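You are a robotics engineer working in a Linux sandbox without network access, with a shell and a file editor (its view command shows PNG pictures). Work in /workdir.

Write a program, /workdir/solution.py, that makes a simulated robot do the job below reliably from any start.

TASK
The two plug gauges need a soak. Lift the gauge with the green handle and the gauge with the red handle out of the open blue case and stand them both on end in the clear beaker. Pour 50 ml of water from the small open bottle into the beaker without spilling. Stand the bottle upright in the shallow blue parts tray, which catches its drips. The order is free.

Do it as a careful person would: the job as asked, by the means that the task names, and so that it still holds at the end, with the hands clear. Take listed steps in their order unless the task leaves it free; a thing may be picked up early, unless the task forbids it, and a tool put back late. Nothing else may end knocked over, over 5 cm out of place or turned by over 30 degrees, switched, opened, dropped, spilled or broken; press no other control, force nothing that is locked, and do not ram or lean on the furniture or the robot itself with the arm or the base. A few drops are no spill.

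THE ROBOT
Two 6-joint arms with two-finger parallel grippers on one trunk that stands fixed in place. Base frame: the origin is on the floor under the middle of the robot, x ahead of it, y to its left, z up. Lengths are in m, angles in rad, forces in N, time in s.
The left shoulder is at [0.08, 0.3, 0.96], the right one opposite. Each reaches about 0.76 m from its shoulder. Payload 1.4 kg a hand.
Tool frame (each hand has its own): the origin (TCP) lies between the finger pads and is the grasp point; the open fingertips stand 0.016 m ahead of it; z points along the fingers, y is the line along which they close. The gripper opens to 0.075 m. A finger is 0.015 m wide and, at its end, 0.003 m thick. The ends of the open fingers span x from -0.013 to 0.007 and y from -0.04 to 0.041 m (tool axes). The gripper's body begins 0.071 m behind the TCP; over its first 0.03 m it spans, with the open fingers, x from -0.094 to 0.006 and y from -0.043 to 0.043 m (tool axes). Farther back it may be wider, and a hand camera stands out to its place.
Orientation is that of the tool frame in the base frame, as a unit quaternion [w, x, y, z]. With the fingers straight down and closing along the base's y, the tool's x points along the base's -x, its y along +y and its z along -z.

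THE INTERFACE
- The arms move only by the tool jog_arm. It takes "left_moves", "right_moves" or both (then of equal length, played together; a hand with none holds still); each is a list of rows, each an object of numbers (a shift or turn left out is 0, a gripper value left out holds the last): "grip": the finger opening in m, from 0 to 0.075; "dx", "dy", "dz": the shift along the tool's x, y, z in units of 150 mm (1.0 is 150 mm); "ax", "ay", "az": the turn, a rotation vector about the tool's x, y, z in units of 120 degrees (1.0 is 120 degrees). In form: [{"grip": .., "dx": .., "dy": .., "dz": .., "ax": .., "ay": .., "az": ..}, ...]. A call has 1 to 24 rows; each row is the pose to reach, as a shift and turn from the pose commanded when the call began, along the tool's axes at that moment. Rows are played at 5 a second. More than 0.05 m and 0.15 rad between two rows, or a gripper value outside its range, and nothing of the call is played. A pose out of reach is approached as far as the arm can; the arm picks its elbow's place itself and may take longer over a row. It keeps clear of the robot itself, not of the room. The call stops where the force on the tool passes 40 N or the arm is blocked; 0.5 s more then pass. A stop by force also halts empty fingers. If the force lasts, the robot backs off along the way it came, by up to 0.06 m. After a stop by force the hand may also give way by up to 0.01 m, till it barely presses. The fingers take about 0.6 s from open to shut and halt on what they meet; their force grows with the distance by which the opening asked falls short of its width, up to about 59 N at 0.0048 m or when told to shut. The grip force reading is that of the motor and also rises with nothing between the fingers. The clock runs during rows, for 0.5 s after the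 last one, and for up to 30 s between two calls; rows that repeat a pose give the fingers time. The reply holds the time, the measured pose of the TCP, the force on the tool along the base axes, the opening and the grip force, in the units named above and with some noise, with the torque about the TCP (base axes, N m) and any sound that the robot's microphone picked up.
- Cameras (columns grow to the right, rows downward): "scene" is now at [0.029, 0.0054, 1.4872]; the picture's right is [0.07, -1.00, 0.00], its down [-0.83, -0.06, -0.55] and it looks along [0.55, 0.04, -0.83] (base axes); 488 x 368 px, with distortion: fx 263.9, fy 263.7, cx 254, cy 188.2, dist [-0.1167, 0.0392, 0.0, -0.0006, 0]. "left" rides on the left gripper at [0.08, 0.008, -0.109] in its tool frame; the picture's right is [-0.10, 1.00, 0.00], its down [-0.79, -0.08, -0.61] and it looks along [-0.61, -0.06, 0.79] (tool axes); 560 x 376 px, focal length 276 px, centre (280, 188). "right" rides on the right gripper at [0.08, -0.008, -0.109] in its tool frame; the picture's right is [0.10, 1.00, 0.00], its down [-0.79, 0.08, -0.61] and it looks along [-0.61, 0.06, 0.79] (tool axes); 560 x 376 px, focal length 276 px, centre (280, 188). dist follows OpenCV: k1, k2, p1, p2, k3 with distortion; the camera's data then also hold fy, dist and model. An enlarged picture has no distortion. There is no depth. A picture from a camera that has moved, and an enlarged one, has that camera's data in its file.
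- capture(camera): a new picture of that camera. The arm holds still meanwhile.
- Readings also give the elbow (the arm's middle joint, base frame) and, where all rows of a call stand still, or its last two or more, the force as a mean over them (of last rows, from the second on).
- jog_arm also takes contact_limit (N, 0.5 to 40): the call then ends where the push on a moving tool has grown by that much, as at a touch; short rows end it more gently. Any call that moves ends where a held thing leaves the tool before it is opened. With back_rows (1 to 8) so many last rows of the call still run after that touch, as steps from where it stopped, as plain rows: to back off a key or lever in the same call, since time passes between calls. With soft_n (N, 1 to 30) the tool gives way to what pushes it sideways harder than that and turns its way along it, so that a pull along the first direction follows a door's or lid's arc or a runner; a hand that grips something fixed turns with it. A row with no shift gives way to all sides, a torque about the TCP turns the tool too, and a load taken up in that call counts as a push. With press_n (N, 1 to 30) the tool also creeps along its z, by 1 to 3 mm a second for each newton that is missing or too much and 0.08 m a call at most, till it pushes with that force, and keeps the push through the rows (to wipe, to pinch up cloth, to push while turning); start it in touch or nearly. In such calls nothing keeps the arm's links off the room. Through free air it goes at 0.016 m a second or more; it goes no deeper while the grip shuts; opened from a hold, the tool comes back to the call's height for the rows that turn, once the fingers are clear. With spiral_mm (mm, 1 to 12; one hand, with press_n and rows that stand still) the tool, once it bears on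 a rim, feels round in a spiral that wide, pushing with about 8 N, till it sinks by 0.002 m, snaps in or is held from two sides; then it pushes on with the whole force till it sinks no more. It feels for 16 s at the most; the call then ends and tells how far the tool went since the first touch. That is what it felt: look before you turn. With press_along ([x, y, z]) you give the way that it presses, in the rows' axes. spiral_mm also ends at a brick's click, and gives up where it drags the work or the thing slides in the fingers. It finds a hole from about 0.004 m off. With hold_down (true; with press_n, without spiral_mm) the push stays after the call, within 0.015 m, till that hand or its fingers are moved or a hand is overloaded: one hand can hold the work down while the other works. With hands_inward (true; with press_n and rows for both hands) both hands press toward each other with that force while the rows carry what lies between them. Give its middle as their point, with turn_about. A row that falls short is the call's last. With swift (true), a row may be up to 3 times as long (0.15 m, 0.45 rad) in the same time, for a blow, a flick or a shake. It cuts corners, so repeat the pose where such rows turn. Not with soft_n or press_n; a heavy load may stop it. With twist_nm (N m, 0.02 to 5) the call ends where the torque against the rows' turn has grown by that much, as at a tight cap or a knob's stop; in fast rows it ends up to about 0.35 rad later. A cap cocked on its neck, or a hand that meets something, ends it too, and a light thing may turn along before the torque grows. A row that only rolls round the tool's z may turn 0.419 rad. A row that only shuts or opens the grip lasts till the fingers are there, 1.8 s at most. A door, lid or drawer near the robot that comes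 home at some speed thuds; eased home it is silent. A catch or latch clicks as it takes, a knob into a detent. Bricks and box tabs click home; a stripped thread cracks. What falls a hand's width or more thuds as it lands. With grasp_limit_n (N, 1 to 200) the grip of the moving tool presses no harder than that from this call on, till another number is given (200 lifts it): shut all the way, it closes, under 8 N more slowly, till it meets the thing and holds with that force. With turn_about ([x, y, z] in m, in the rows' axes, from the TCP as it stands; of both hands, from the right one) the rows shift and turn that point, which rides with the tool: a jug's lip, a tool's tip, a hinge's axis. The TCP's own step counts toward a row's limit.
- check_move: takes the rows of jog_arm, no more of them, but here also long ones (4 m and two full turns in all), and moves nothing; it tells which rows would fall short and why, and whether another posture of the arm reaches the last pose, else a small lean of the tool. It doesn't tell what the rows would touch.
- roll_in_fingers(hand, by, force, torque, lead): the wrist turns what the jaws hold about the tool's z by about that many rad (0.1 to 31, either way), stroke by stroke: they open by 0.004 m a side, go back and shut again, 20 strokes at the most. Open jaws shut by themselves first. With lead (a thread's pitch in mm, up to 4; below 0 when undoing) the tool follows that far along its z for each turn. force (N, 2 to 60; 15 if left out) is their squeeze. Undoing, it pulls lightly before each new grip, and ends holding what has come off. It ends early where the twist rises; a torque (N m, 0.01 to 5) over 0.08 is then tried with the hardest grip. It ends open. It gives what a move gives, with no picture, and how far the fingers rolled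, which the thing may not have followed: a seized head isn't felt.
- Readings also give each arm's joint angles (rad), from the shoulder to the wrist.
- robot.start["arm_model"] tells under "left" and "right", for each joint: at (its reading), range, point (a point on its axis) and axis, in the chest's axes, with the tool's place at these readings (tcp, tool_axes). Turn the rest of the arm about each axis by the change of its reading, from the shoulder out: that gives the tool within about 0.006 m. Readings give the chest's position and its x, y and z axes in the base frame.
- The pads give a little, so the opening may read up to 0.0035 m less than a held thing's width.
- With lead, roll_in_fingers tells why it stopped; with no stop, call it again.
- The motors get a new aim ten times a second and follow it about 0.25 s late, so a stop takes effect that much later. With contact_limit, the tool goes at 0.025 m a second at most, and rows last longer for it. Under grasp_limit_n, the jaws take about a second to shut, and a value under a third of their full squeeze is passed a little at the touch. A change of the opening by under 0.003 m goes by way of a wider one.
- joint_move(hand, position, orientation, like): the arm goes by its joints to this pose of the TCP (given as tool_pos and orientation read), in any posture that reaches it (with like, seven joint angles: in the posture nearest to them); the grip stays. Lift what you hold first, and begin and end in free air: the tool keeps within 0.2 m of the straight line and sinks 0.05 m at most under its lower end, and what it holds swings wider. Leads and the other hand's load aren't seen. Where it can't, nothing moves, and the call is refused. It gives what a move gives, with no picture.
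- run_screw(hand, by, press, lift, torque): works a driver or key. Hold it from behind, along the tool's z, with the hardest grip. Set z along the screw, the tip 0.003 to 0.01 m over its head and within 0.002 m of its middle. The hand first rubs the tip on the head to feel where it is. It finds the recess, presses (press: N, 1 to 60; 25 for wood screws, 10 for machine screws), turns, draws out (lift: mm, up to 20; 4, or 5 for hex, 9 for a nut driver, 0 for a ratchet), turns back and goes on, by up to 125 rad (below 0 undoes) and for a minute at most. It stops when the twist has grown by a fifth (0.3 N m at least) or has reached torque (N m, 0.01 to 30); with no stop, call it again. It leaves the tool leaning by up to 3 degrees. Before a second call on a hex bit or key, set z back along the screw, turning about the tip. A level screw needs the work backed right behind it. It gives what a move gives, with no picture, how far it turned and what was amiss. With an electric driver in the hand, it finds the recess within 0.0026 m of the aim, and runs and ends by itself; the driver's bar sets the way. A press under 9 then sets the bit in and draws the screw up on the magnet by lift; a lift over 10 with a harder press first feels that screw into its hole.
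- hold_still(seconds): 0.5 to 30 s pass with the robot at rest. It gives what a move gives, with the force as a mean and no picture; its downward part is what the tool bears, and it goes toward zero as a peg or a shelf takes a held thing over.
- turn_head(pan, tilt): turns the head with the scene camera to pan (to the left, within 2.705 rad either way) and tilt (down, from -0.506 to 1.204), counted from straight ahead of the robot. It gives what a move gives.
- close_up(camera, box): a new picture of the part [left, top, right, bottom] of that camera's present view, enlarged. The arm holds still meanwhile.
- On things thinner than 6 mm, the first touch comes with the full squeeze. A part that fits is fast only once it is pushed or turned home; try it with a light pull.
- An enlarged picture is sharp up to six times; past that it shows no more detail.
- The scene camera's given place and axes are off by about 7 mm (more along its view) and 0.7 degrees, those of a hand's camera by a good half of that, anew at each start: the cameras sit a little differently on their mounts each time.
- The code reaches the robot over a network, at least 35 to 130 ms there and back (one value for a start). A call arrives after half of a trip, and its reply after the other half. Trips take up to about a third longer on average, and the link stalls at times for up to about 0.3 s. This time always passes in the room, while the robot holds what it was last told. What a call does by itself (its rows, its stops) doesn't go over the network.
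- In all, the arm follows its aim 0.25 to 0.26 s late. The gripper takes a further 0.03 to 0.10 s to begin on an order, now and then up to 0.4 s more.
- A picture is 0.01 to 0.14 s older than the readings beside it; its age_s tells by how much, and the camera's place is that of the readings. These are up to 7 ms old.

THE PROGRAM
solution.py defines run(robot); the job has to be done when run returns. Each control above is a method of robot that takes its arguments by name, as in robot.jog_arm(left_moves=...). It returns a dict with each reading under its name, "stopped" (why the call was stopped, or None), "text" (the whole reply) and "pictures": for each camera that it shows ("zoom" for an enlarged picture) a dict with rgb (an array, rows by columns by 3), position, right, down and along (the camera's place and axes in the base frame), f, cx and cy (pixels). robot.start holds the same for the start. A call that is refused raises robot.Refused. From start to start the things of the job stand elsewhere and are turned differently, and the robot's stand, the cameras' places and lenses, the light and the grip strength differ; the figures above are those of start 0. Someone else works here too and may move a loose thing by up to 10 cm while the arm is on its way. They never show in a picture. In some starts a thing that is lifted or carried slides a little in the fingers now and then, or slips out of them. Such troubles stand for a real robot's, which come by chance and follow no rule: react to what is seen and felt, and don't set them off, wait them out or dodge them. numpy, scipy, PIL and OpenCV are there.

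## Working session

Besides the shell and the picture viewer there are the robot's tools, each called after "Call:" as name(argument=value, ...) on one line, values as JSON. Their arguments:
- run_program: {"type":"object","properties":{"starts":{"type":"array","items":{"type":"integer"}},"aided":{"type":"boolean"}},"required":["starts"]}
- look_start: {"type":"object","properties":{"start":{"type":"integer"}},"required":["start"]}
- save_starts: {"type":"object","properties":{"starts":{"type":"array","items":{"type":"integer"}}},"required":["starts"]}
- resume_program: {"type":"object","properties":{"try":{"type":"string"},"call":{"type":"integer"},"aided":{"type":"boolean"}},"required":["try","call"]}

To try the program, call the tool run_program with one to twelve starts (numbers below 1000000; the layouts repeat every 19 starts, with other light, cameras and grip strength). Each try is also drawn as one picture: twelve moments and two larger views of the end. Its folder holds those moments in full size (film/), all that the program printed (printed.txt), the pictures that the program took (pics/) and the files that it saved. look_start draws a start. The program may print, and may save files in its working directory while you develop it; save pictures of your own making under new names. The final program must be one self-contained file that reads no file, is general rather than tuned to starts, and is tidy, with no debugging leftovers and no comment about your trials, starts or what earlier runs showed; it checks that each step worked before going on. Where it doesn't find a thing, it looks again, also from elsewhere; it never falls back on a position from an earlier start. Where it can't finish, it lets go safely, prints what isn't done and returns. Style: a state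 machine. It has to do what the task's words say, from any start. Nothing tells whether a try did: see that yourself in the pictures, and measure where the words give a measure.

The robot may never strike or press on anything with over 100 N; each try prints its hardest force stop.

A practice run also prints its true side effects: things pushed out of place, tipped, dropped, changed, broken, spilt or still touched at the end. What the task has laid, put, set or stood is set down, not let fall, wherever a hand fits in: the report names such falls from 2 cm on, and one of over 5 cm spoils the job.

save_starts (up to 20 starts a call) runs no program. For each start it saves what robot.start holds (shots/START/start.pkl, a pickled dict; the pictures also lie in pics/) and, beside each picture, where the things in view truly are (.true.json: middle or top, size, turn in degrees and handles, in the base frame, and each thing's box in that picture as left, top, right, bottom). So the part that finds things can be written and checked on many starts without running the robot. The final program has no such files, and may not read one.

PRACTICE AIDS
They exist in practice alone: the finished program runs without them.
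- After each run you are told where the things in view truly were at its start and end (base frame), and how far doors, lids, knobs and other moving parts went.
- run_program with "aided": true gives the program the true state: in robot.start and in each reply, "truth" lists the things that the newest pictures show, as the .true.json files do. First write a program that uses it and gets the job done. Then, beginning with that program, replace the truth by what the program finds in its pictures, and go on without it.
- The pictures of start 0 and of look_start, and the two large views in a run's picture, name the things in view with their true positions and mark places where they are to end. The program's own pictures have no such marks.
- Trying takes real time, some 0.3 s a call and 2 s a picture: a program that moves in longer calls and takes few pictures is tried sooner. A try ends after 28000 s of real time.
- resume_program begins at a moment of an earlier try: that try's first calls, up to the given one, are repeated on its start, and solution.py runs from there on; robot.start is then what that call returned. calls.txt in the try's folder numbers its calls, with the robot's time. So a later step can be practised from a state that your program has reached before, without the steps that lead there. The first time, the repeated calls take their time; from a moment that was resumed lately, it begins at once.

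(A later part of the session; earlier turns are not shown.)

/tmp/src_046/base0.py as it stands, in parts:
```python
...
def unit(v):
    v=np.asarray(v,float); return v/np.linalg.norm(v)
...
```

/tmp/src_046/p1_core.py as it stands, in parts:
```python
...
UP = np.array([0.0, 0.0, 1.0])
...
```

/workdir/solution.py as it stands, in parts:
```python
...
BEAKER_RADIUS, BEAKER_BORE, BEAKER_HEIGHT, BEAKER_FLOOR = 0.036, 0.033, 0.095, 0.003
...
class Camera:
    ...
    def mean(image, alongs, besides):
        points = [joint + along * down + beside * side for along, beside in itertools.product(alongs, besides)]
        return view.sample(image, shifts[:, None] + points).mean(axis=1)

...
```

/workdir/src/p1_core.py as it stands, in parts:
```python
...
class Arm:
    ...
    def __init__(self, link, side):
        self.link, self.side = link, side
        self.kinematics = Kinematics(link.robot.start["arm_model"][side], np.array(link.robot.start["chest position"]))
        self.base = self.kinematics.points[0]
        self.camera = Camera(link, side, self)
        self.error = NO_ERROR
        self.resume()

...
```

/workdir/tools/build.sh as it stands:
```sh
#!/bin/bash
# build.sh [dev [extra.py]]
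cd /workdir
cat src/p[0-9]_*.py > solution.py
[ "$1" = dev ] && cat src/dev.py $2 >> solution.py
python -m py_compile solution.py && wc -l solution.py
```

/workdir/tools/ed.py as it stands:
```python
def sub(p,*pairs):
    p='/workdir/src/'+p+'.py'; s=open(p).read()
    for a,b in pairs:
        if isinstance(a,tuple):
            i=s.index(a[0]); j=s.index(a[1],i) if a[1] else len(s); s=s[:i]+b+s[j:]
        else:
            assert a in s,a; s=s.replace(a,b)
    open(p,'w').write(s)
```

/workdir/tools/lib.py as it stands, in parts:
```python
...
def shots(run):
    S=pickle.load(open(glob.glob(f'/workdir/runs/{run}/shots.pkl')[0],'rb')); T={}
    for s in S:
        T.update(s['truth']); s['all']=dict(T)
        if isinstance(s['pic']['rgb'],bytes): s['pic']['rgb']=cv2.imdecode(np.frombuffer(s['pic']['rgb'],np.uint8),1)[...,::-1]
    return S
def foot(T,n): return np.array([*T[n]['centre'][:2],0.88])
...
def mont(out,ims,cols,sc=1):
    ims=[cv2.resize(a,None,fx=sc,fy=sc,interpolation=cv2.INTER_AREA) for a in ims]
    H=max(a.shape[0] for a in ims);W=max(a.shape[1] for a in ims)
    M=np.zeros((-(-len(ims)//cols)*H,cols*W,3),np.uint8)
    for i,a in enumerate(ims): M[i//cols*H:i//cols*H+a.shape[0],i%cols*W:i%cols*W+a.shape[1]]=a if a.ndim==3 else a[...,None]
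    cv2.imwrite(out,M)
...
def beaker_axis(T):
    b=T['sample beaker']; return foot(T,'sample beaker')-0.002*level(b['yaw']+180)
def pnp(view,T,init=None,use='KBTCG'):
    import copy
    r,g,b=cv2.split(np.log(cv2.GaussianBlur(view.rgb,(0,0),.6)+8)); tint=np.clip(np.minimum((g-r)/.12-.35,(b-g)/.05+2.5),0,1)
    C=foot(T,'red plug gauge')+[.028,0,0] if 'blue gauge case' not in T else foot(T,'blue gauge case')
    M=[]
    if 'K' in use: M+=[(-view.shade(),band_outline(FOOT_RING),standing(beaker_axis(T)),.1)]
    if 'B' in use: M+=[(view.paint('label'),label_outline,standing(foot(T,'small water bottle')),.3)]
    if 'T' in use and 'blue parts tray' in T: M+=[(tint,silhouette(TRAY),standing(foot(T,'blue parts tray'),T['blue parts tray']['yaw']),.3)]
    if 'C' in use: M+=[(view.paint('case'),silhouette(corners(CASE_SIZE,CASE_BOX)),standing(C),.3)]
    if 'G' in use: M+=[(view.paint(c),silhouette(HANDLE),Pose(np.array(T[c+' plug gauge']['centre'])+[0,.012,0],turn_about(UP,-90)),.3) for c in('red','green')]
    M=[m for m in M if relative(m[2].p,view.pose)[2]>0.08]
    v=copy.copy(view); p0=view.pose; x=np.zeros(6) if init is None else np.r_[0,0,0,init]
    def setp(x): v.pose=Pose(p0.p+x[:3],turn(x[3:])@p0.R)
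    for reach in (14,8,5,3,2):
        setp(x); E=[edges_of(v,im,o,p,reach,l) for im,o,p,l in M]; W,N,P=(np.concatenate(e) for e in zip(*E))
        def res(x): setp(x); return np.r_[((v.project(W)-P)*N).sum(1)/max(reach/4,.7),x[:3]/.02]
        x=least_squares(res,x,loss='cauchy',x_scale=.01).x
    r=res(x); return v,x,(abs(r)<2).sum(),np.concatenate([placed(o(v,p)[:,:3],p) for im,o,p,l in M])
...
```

View /workdir/view/a.png

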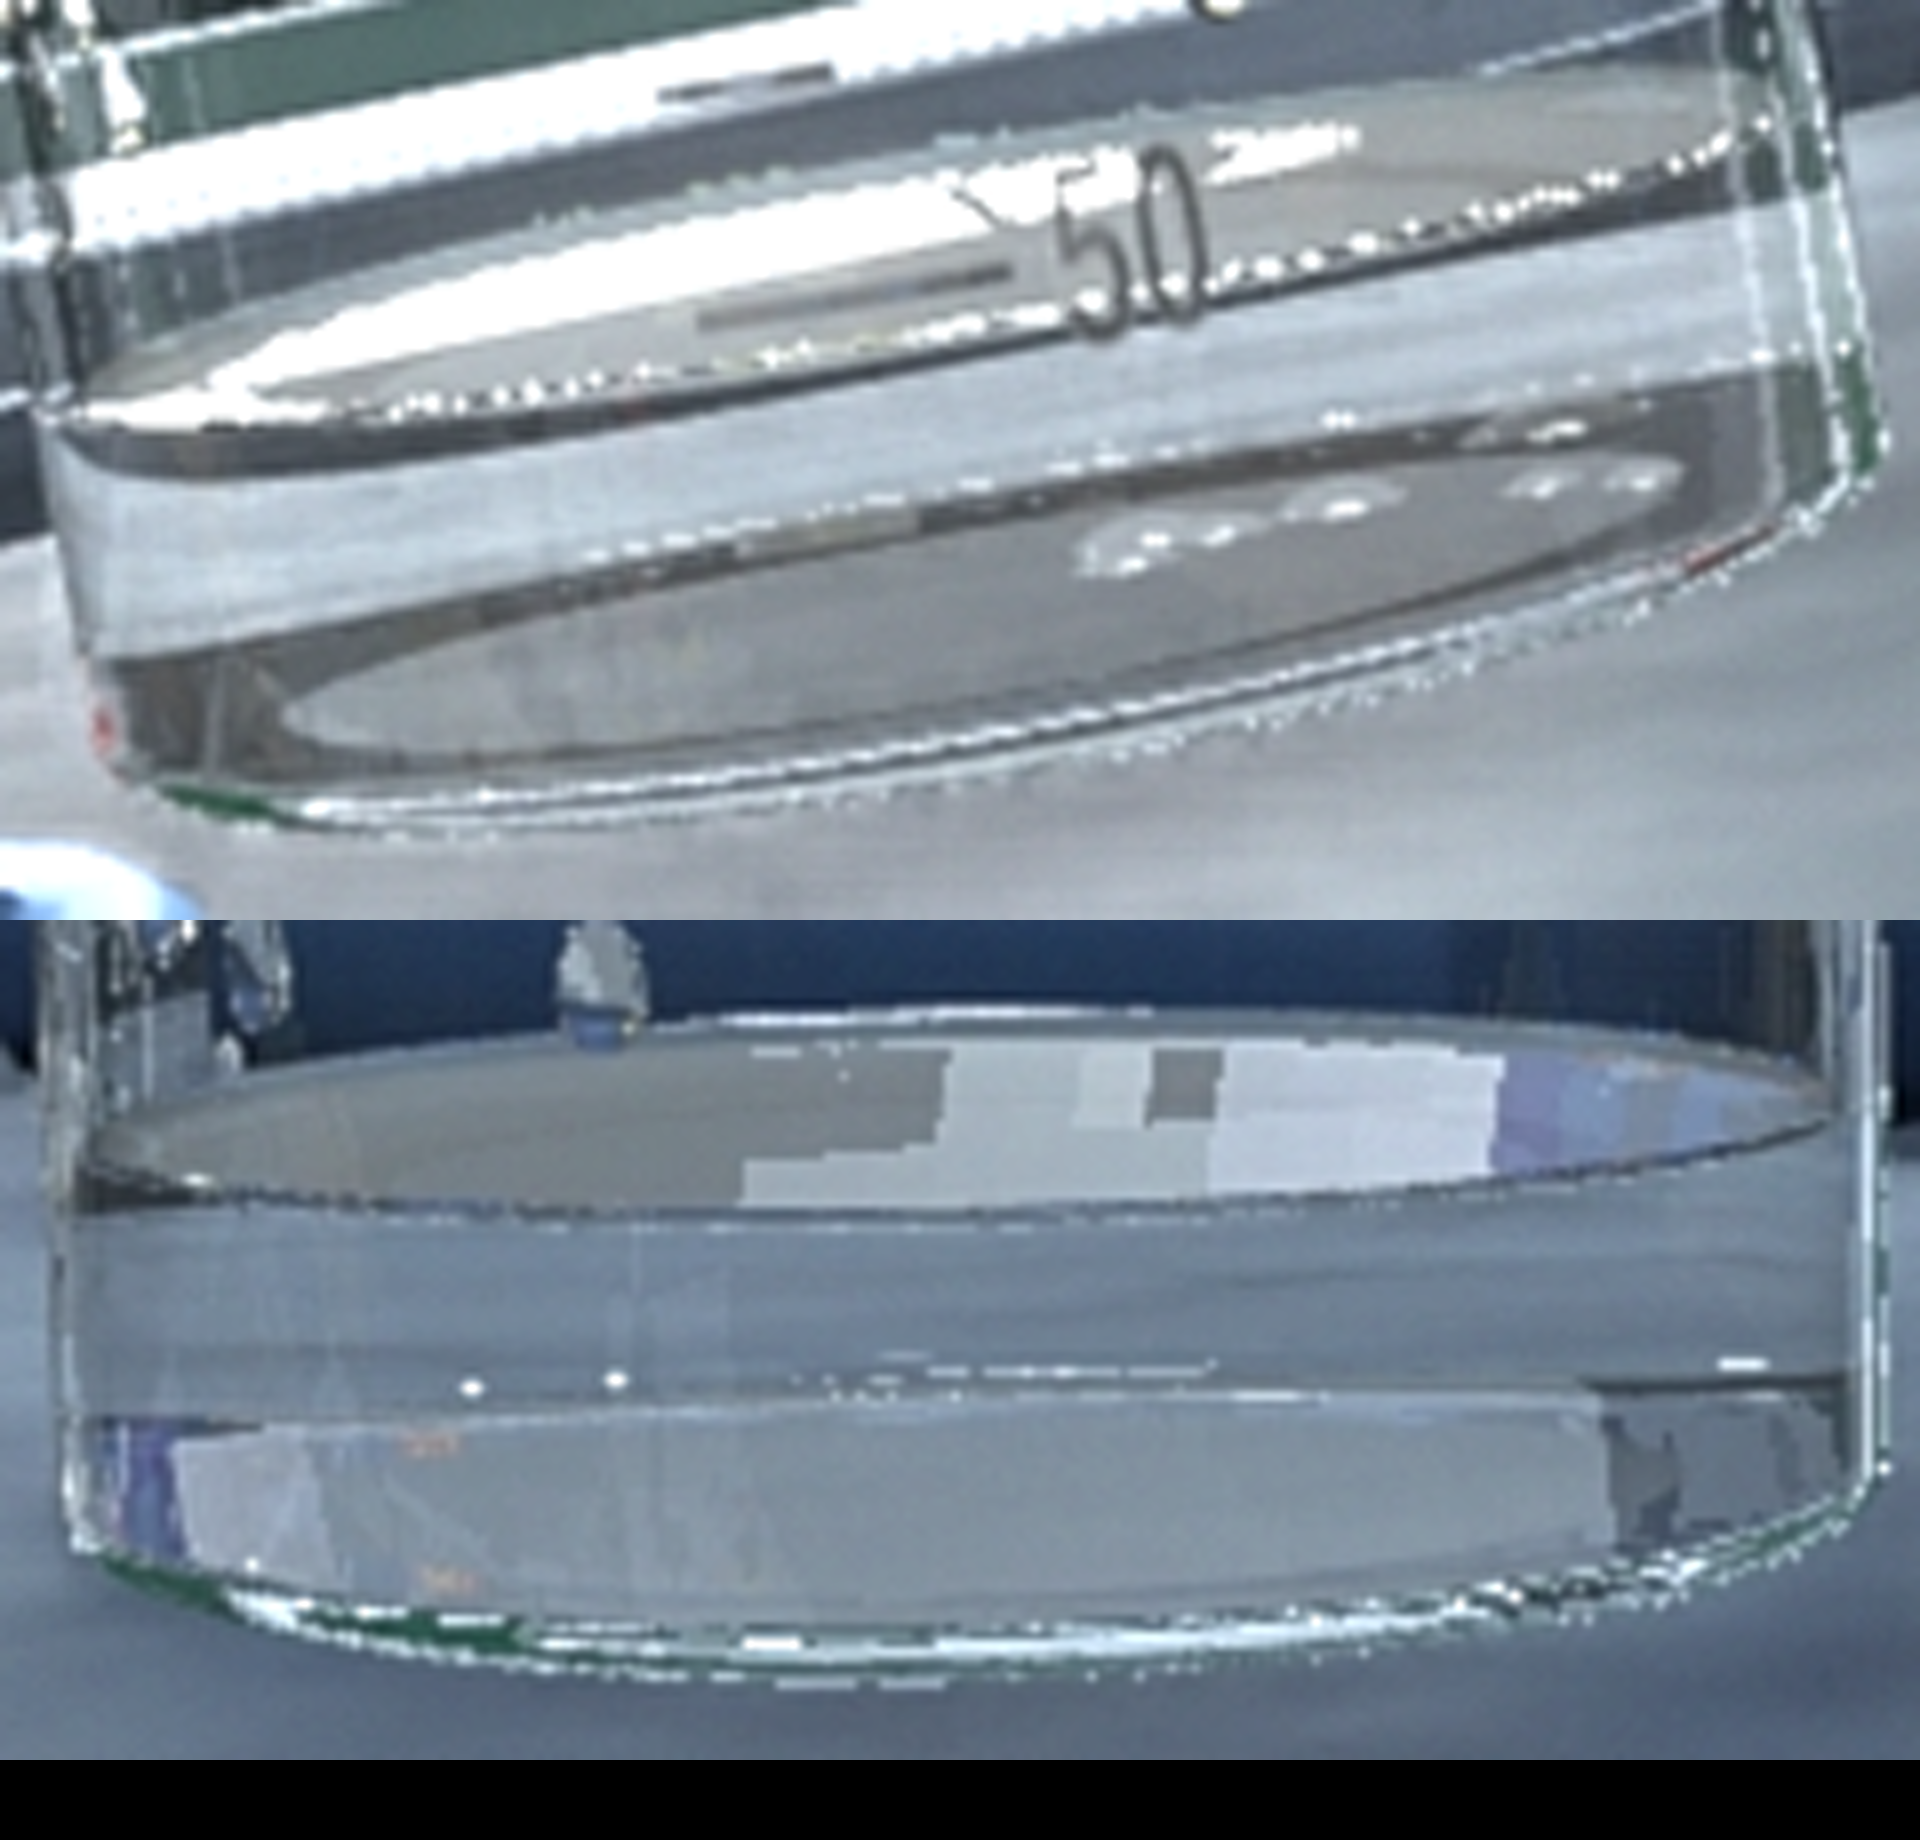

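```bash
cd /workdir; for r in 028_start37 029_start49 032_start56 035_start99 046_start132; do f=runs/$r/solution.py; [ -f $f ] || continue; echo == $r; grep -h "^BEAKER_RADIUS\|^FOOT_RING\|^WATER_INDEX\|^AIM_ML" $f; grep -A5 "^def refraction" $f | tail -2; grep -A2 "^def fit_foot_ring" $f | tail -1; done
cat > /tmp/w6.py <<'E'
import sys; sys.path.insert(0,'/workdir/tools')
from lib import *
ims=[]
for run,ns,(u,v) in (('046_start132',(179,306,429),(252,255)),('046_start122',(197,301,397),(248,265)),('046_start134',(276,386,508),(248,245))):
    for n in ns:
        a=cv2.imread(f'/workdir/runs/{run}/pics/{n:03d}_zoom.png')[v-95:v+65,u-90:u+90]
        a=cv2.resize(a,None,fx=3.5,fy=3.5,interpolation=cv2.INTER_CUBIC); a=np.clip((a.astype(float)-a.mean())*2.2+128,0,255).astype(np.uint8)
        cv2.putText(a,f"{run} {n}",(4,16),0,.6,(0,255,255),2); ims.append(a)
mont('/workdir/view/a.png',ims,3,1)
E
python /tmp/w6.py
```

```text
== 028_start37
BEAKER_RADIUS, BEAKER_BORE, BEAKER_HEIGHT, BEAKER_FLOOR = 0.036, 0.033, 0.095, 0.003
FOOT_RING, RIM = (0.0219, 0.0265, 0.001), (0.0337, 0.0354, 0.094)  # inner radius, outer radius, height
WATER_INDEX = 1.333
AIM_ML = WANTED_ML - 1  # a little water runs after the last reading
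    slope = math.tan(math.asin(sine)) - math.tan(math.asin(sine / WATER_INDEX))
    return unit(sight * [1, 1, 0]) * slope * 1e-6 / (math.pi * BEAKER_BORE ** 2)
    return fit_outline(view, -view.shade(), band_outline(FOOT_RING, 125), guess, (0.004, 0.004, 0, 0, 0, 0), (9, 5, 3, 3), 0.08)
== 029_start49
BEAKER_RADIUS, BEAKER_BORE, BEAKER_HEIGHT, BEAKER_FLOOR = 0.036, 0.033, 0.095, 0.003
FOOT_RING, RIM = (0.0219, 0.0265, 0.001), (0.0337, 0.0354, 0.094)  # inner radius, outer radius, height
WATER_INDEX = 1.333
AIM_ML = WANTED_ML - 1  # a little water runs after the last reading
    slope = math.tan(math.asin(sine)) - math.tan(math.asin(sine / WATER_INDEX))
    return unit(sight * [1, 1, 0]) * slope * 1e-6 / (math.pi * BEAKER_BORE ** 2)
    return fit_outline(view, -view.shade(), band_outline(FOOT_RING, 125), guess, (0.004, 0.004, 0, 0, 0, 0), (9, 5, 3, 3), 0.08)
== 032_start56
BEAKER_RADIUS, BEAKER_BORE, BEAKER_HEIGHT, BEAKER_FLOOR = 0.036, 0.033, 0.095, 0.003
FOOT_RING, RIM = (0.0219, 0.0265, 0.001), (0.0337, 0.0354, 0.094)  # inner radius, outer radius, height
WATER_INDEX = 1.333
AIM_ML = WANTED_ML - 1  # a little water runs after the last reading
    slope = math.tan(math.asin(sine)) - math.tan(math.asin(sine / WATER_INDEX))
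    return unit(sight * [1, 1, 0]) * slope * 1e-6 / (math.pi * BEAKER_BORE ** 2)
    return fit_outline(view, -view.shade(), band_outline(FOOT_RING, 125), guess, (0.004, 0.004, 0, 0, 0, 0), (9, 5, 3, 3), 0.08)
== 035_start99
BEAKER_RADIUS, BEAKER_BORE, BEAKER_HEIGHT, BEAKER_FLOOR = 0.036, 0.033, 0.095, 0.003
FOOT_RING, RIM = (0.0219, 0.0265, 0.001), (0.0337, 0.0354, 0.094)  # inner radius, outer radius, height
WATER_INDEX = 1.333
AIM_ML = WANTED_ML - 1  # a little water runs after the last reading
    slope = math.tan(math.asin(sine)) - math.tan(math.asin(sine / WATER_INDEX))
    return unit(sight * [1, 1, 0]) * slope * 1e-6 / (math.pi * BEAKER_BORE ** 2)
    return fit_outline(view, -view.shade(), band_outline(FOOT_RING, 125), guess, (0.004, 0.004, 0, 0, 0, 0), (9, 5, 3, 3), 0.08)
== 046_start132
BEAKER_RADIUS, BEAKER_BORE, BEAKER_HEIGHT, BEAKER_FLOOR = 0.036, 0.033, 0.095, 0.003
FOOT_RING, RIM = (0.0219, 0.0265, 0.001), (0.0337, 0.0354, 0.094)  # inner radius, outer radius, height
WATER_INDEX = 1.333
AIM_ML = WANTED_ML - 1  # a little water runs after the last reading
    slope = math.tan(math.asin(sine)) - math.tan(math.asin(sine / WATER_INDEX))
    return unit(sight * [1, 1, 0]) * slope * 1e-6 / (math.pi * BEAKER_BORE ** 2)
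    return fit_outline(view, -view.shade(), band_outline(FOOT_RING, 125), guess, (0.004, 0.004, 0, 0, 0, 0), (9, 5, 3, 3), 0.08)
```

View /workdir/view/a.png

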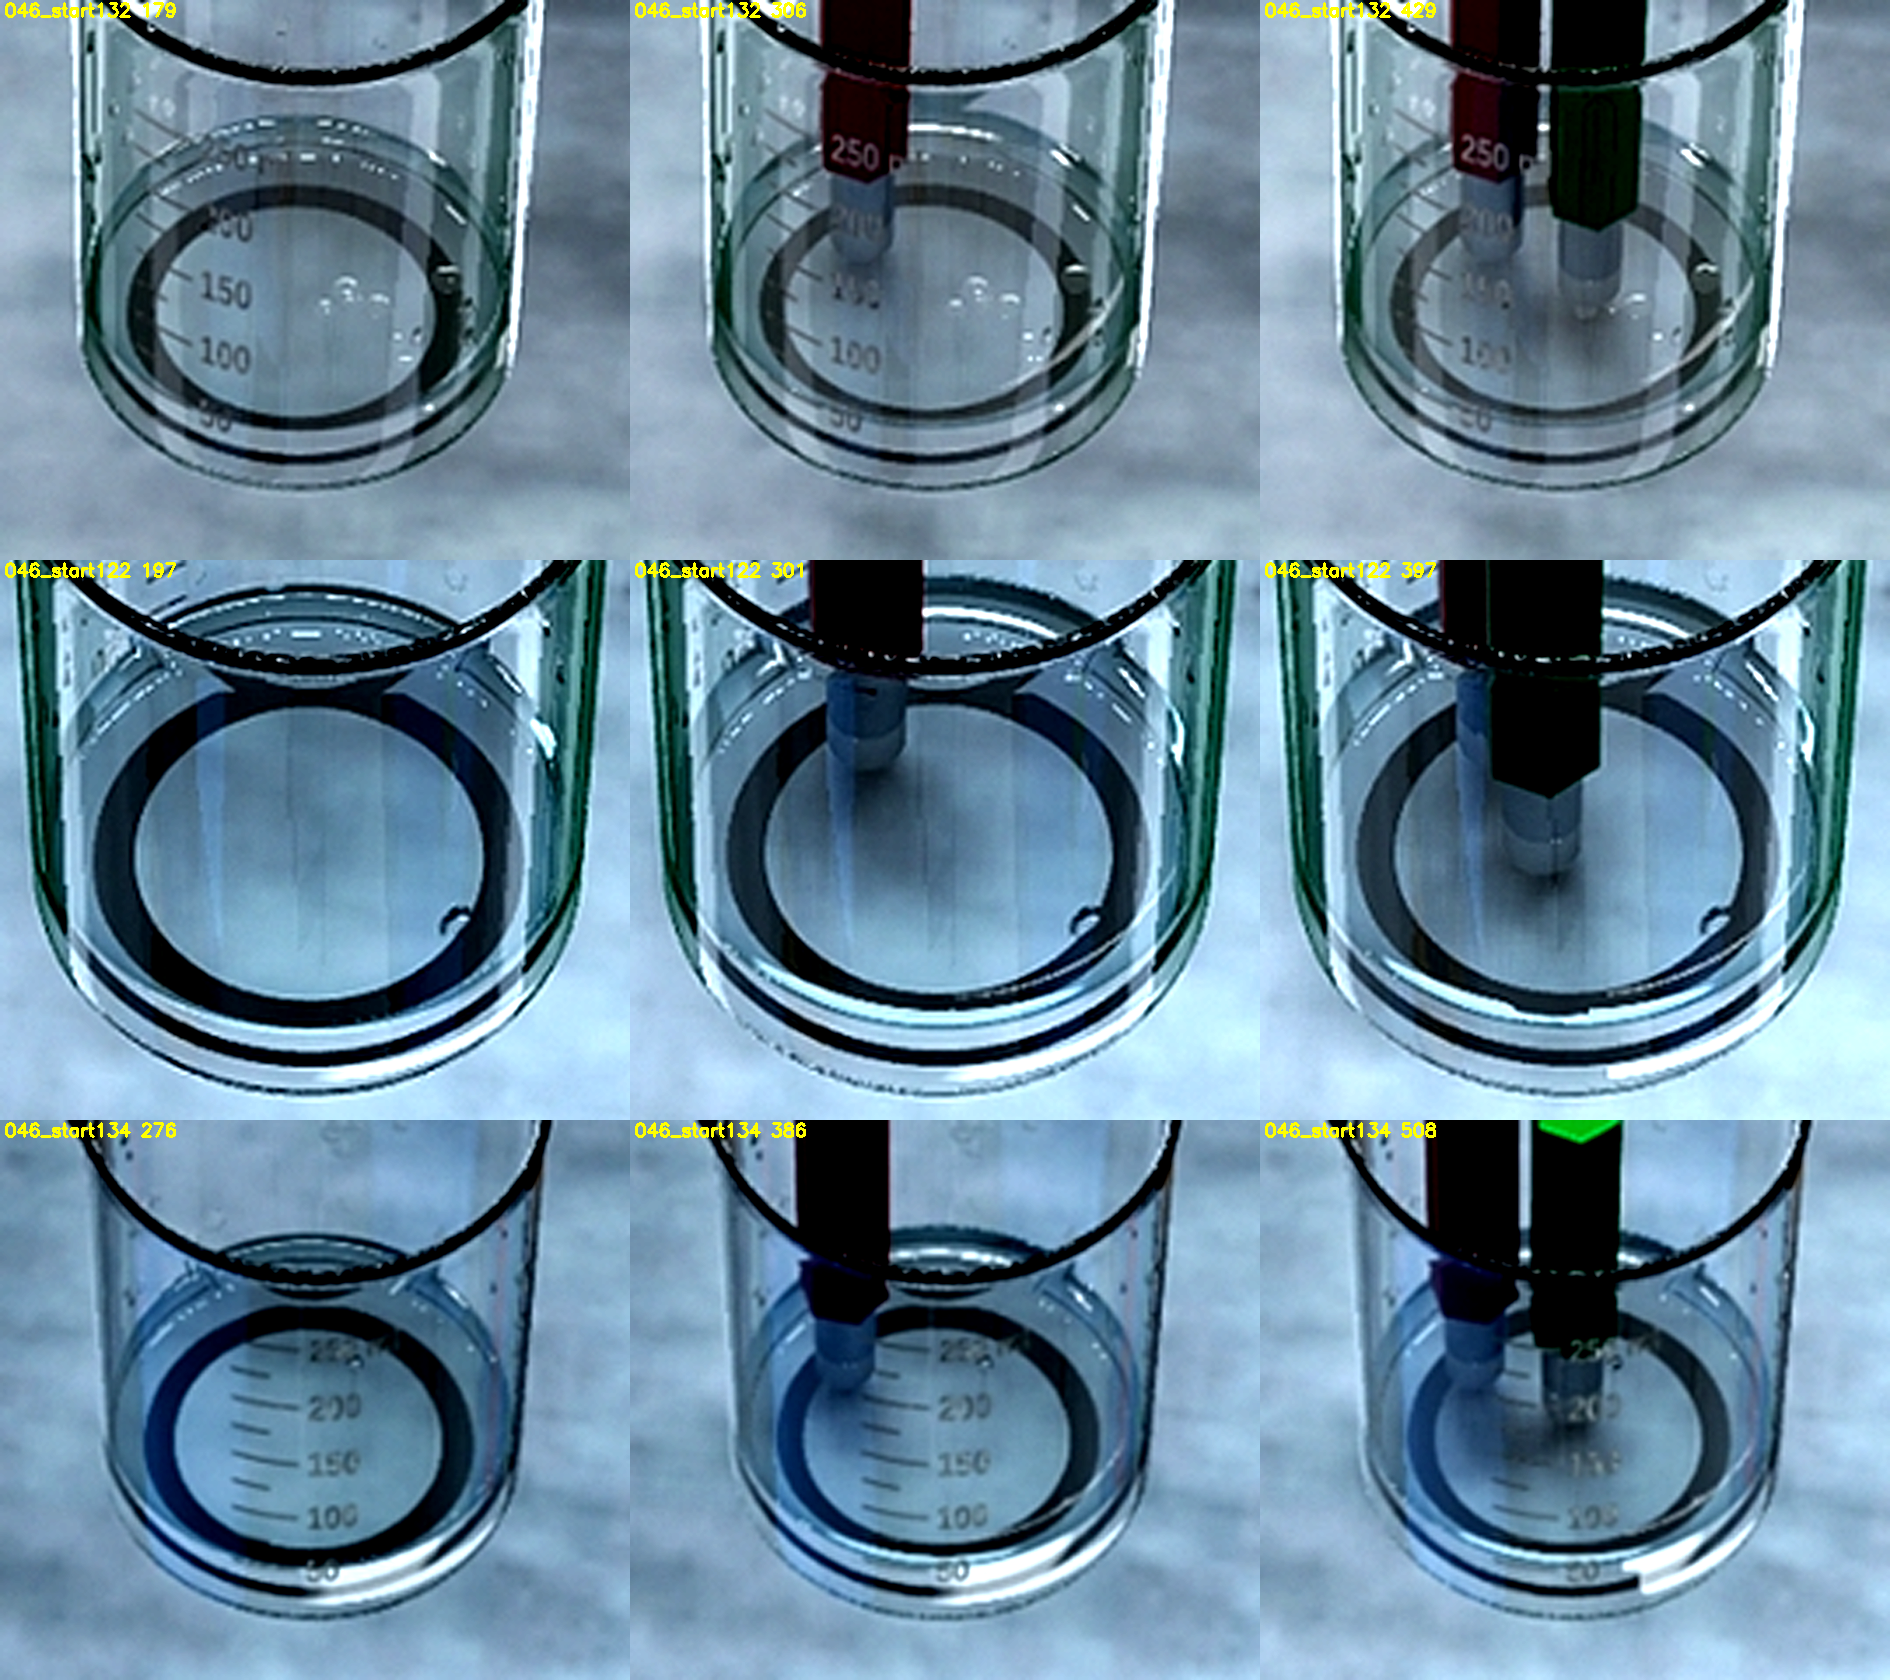

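```bash
cd /workdir; cat > /tmp/w7.py <<'E'
import sys; sys.path.insert(0,'/workdir/tools')
from lib import *
ims=[]
for run,(u,v) in (('028_start37',(280,215)),('029_start49',(283,275)),('032_start56',(283,205)),('028_start39',(226,240))):
    S=[s for s in shots(run) if s['tag']=='side' and s['zoom']][-1]; T=S['all']; p=S['pic']
    ax=beaker_axis(T); w=unit((ax-p['position'])*[1,1,0]); l=np.cross(UP,w)
    print(run,'f',p['f'],'D',np.hypot(*(ax-p['position'])[:2]).round(3),[(c,np.round([(foot(T,c+' plug gauge')-ax)@x*1000 for x in (w,l)],1)) for c in('red','green')])
    a=np.ascontiguousarray(p['rgb'][::-1,::-1,::-1]); a=cv2.copyMakeBorder(a,100,100,100,100,0)[v+100-70:v+100+85,u+100-120:u+100+120]
    a=cv2.resize(a,None,fx=4,fy=4,interpolation=cv2.INTER_CUBIC); a=np.clip((a.astype(float)-a.mean())*1.8+128,0,255).astype(np.uint8)
    cv2.putText(a,f"{run} {S['ml']:.1f}",(4,16),0,.6,(0,255,255),2); ims.append(a)
mont('/workdir/view/a.png',ims,2,1)
E
python /tmp/w7.py
```

```text
028_start37 f 736.4 D 0.226 [('red', array([ 9.2, 11.1])), ('green', array([-2. , -4.1]))]
029_start49 f 757.9 D 0.204 [('red', array([-1.6, 13.9])), ('green', array([-2.4, -0.6]))]
032_start56 f 747.0 D 0.217 [('red', array([ 6. , 15.5])), ('green', array([-0.5, -2.5]))]
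028_start39 f 740.0 D 0.214 [('red', array([13.5,  7.3])), ('green', array([-0.9, -2.9]))]
```

View /workdir/view/a.png

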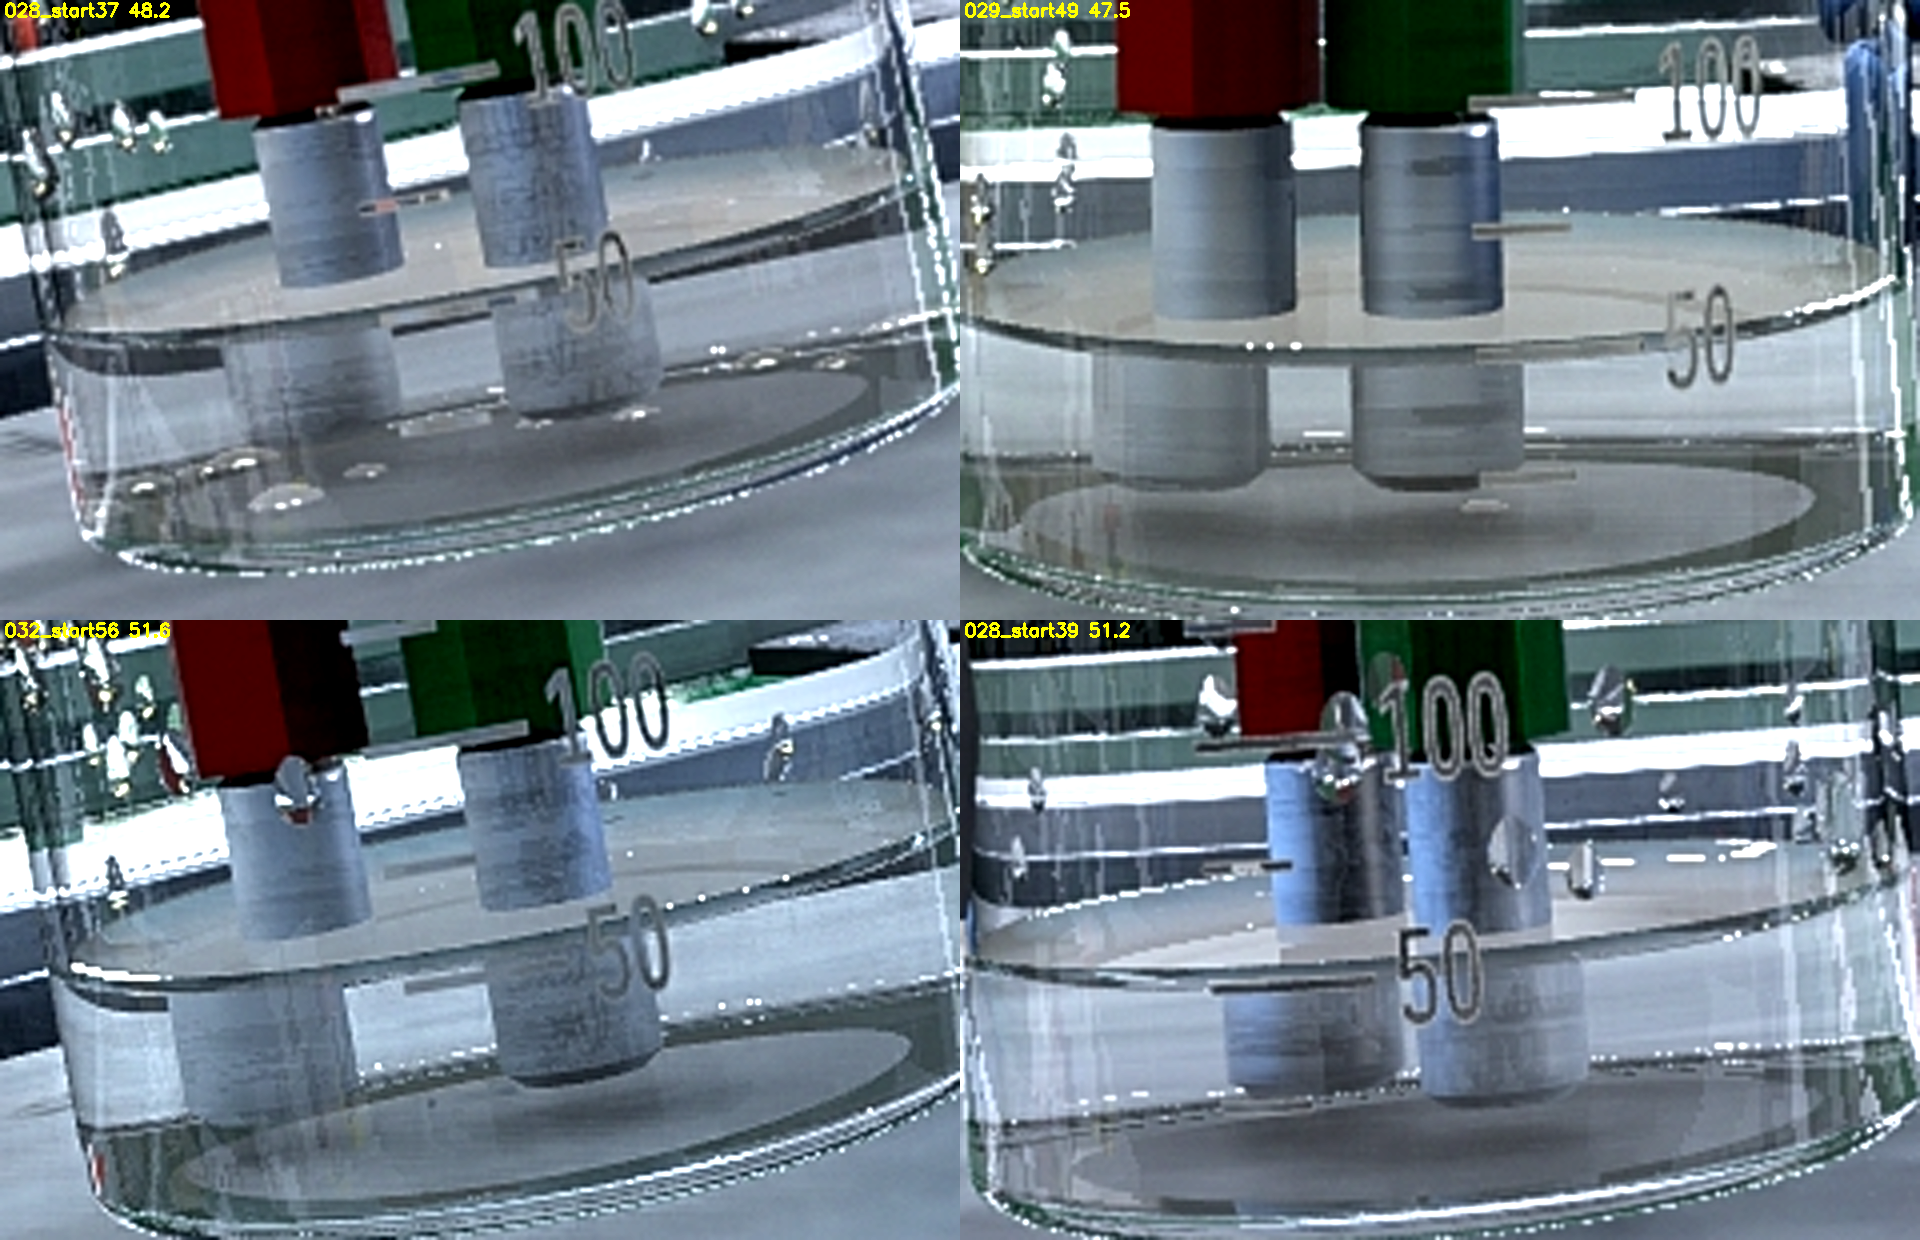

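```bash
cd /workdir; python - <<'E'
exec(open('/workdir/tools/ed.py').read())
sub('p1_core',("WATER_INDEX = 1.333\n","WATER_INDEX, DEPTH_PER_ML = 1.333, 0.0158 / 50  # the depth is that of the water at the beaker's 50 ml mark\n"))
sub('p3_find',("slope * 1e-6 / (math.pi * BEAKER_BORE ** 2)","slope * DEPTH_PER_ML"))
E
tools/build.sh; diff solution.py /tmp/solution_046.py; cp solution.py /tmp/solution_049.py
```

```text
2088 solution.py
30c30
< WATER_INDEX, DEPTH_PER_ML = 1.333, 0.0158 / 50  # the depth is that of the water at the beaker's 50 ml mark
---
> WATER_INDEX = 1.333
943c943
<     return unit(sight * [1, 1, 0]) * slope * DEPTH_PER_ML
---
>     return unit(sight * [1, 1, 0]) * slope * 1e-6 / (math.pi * BEAKER_BORE ** 2)
```

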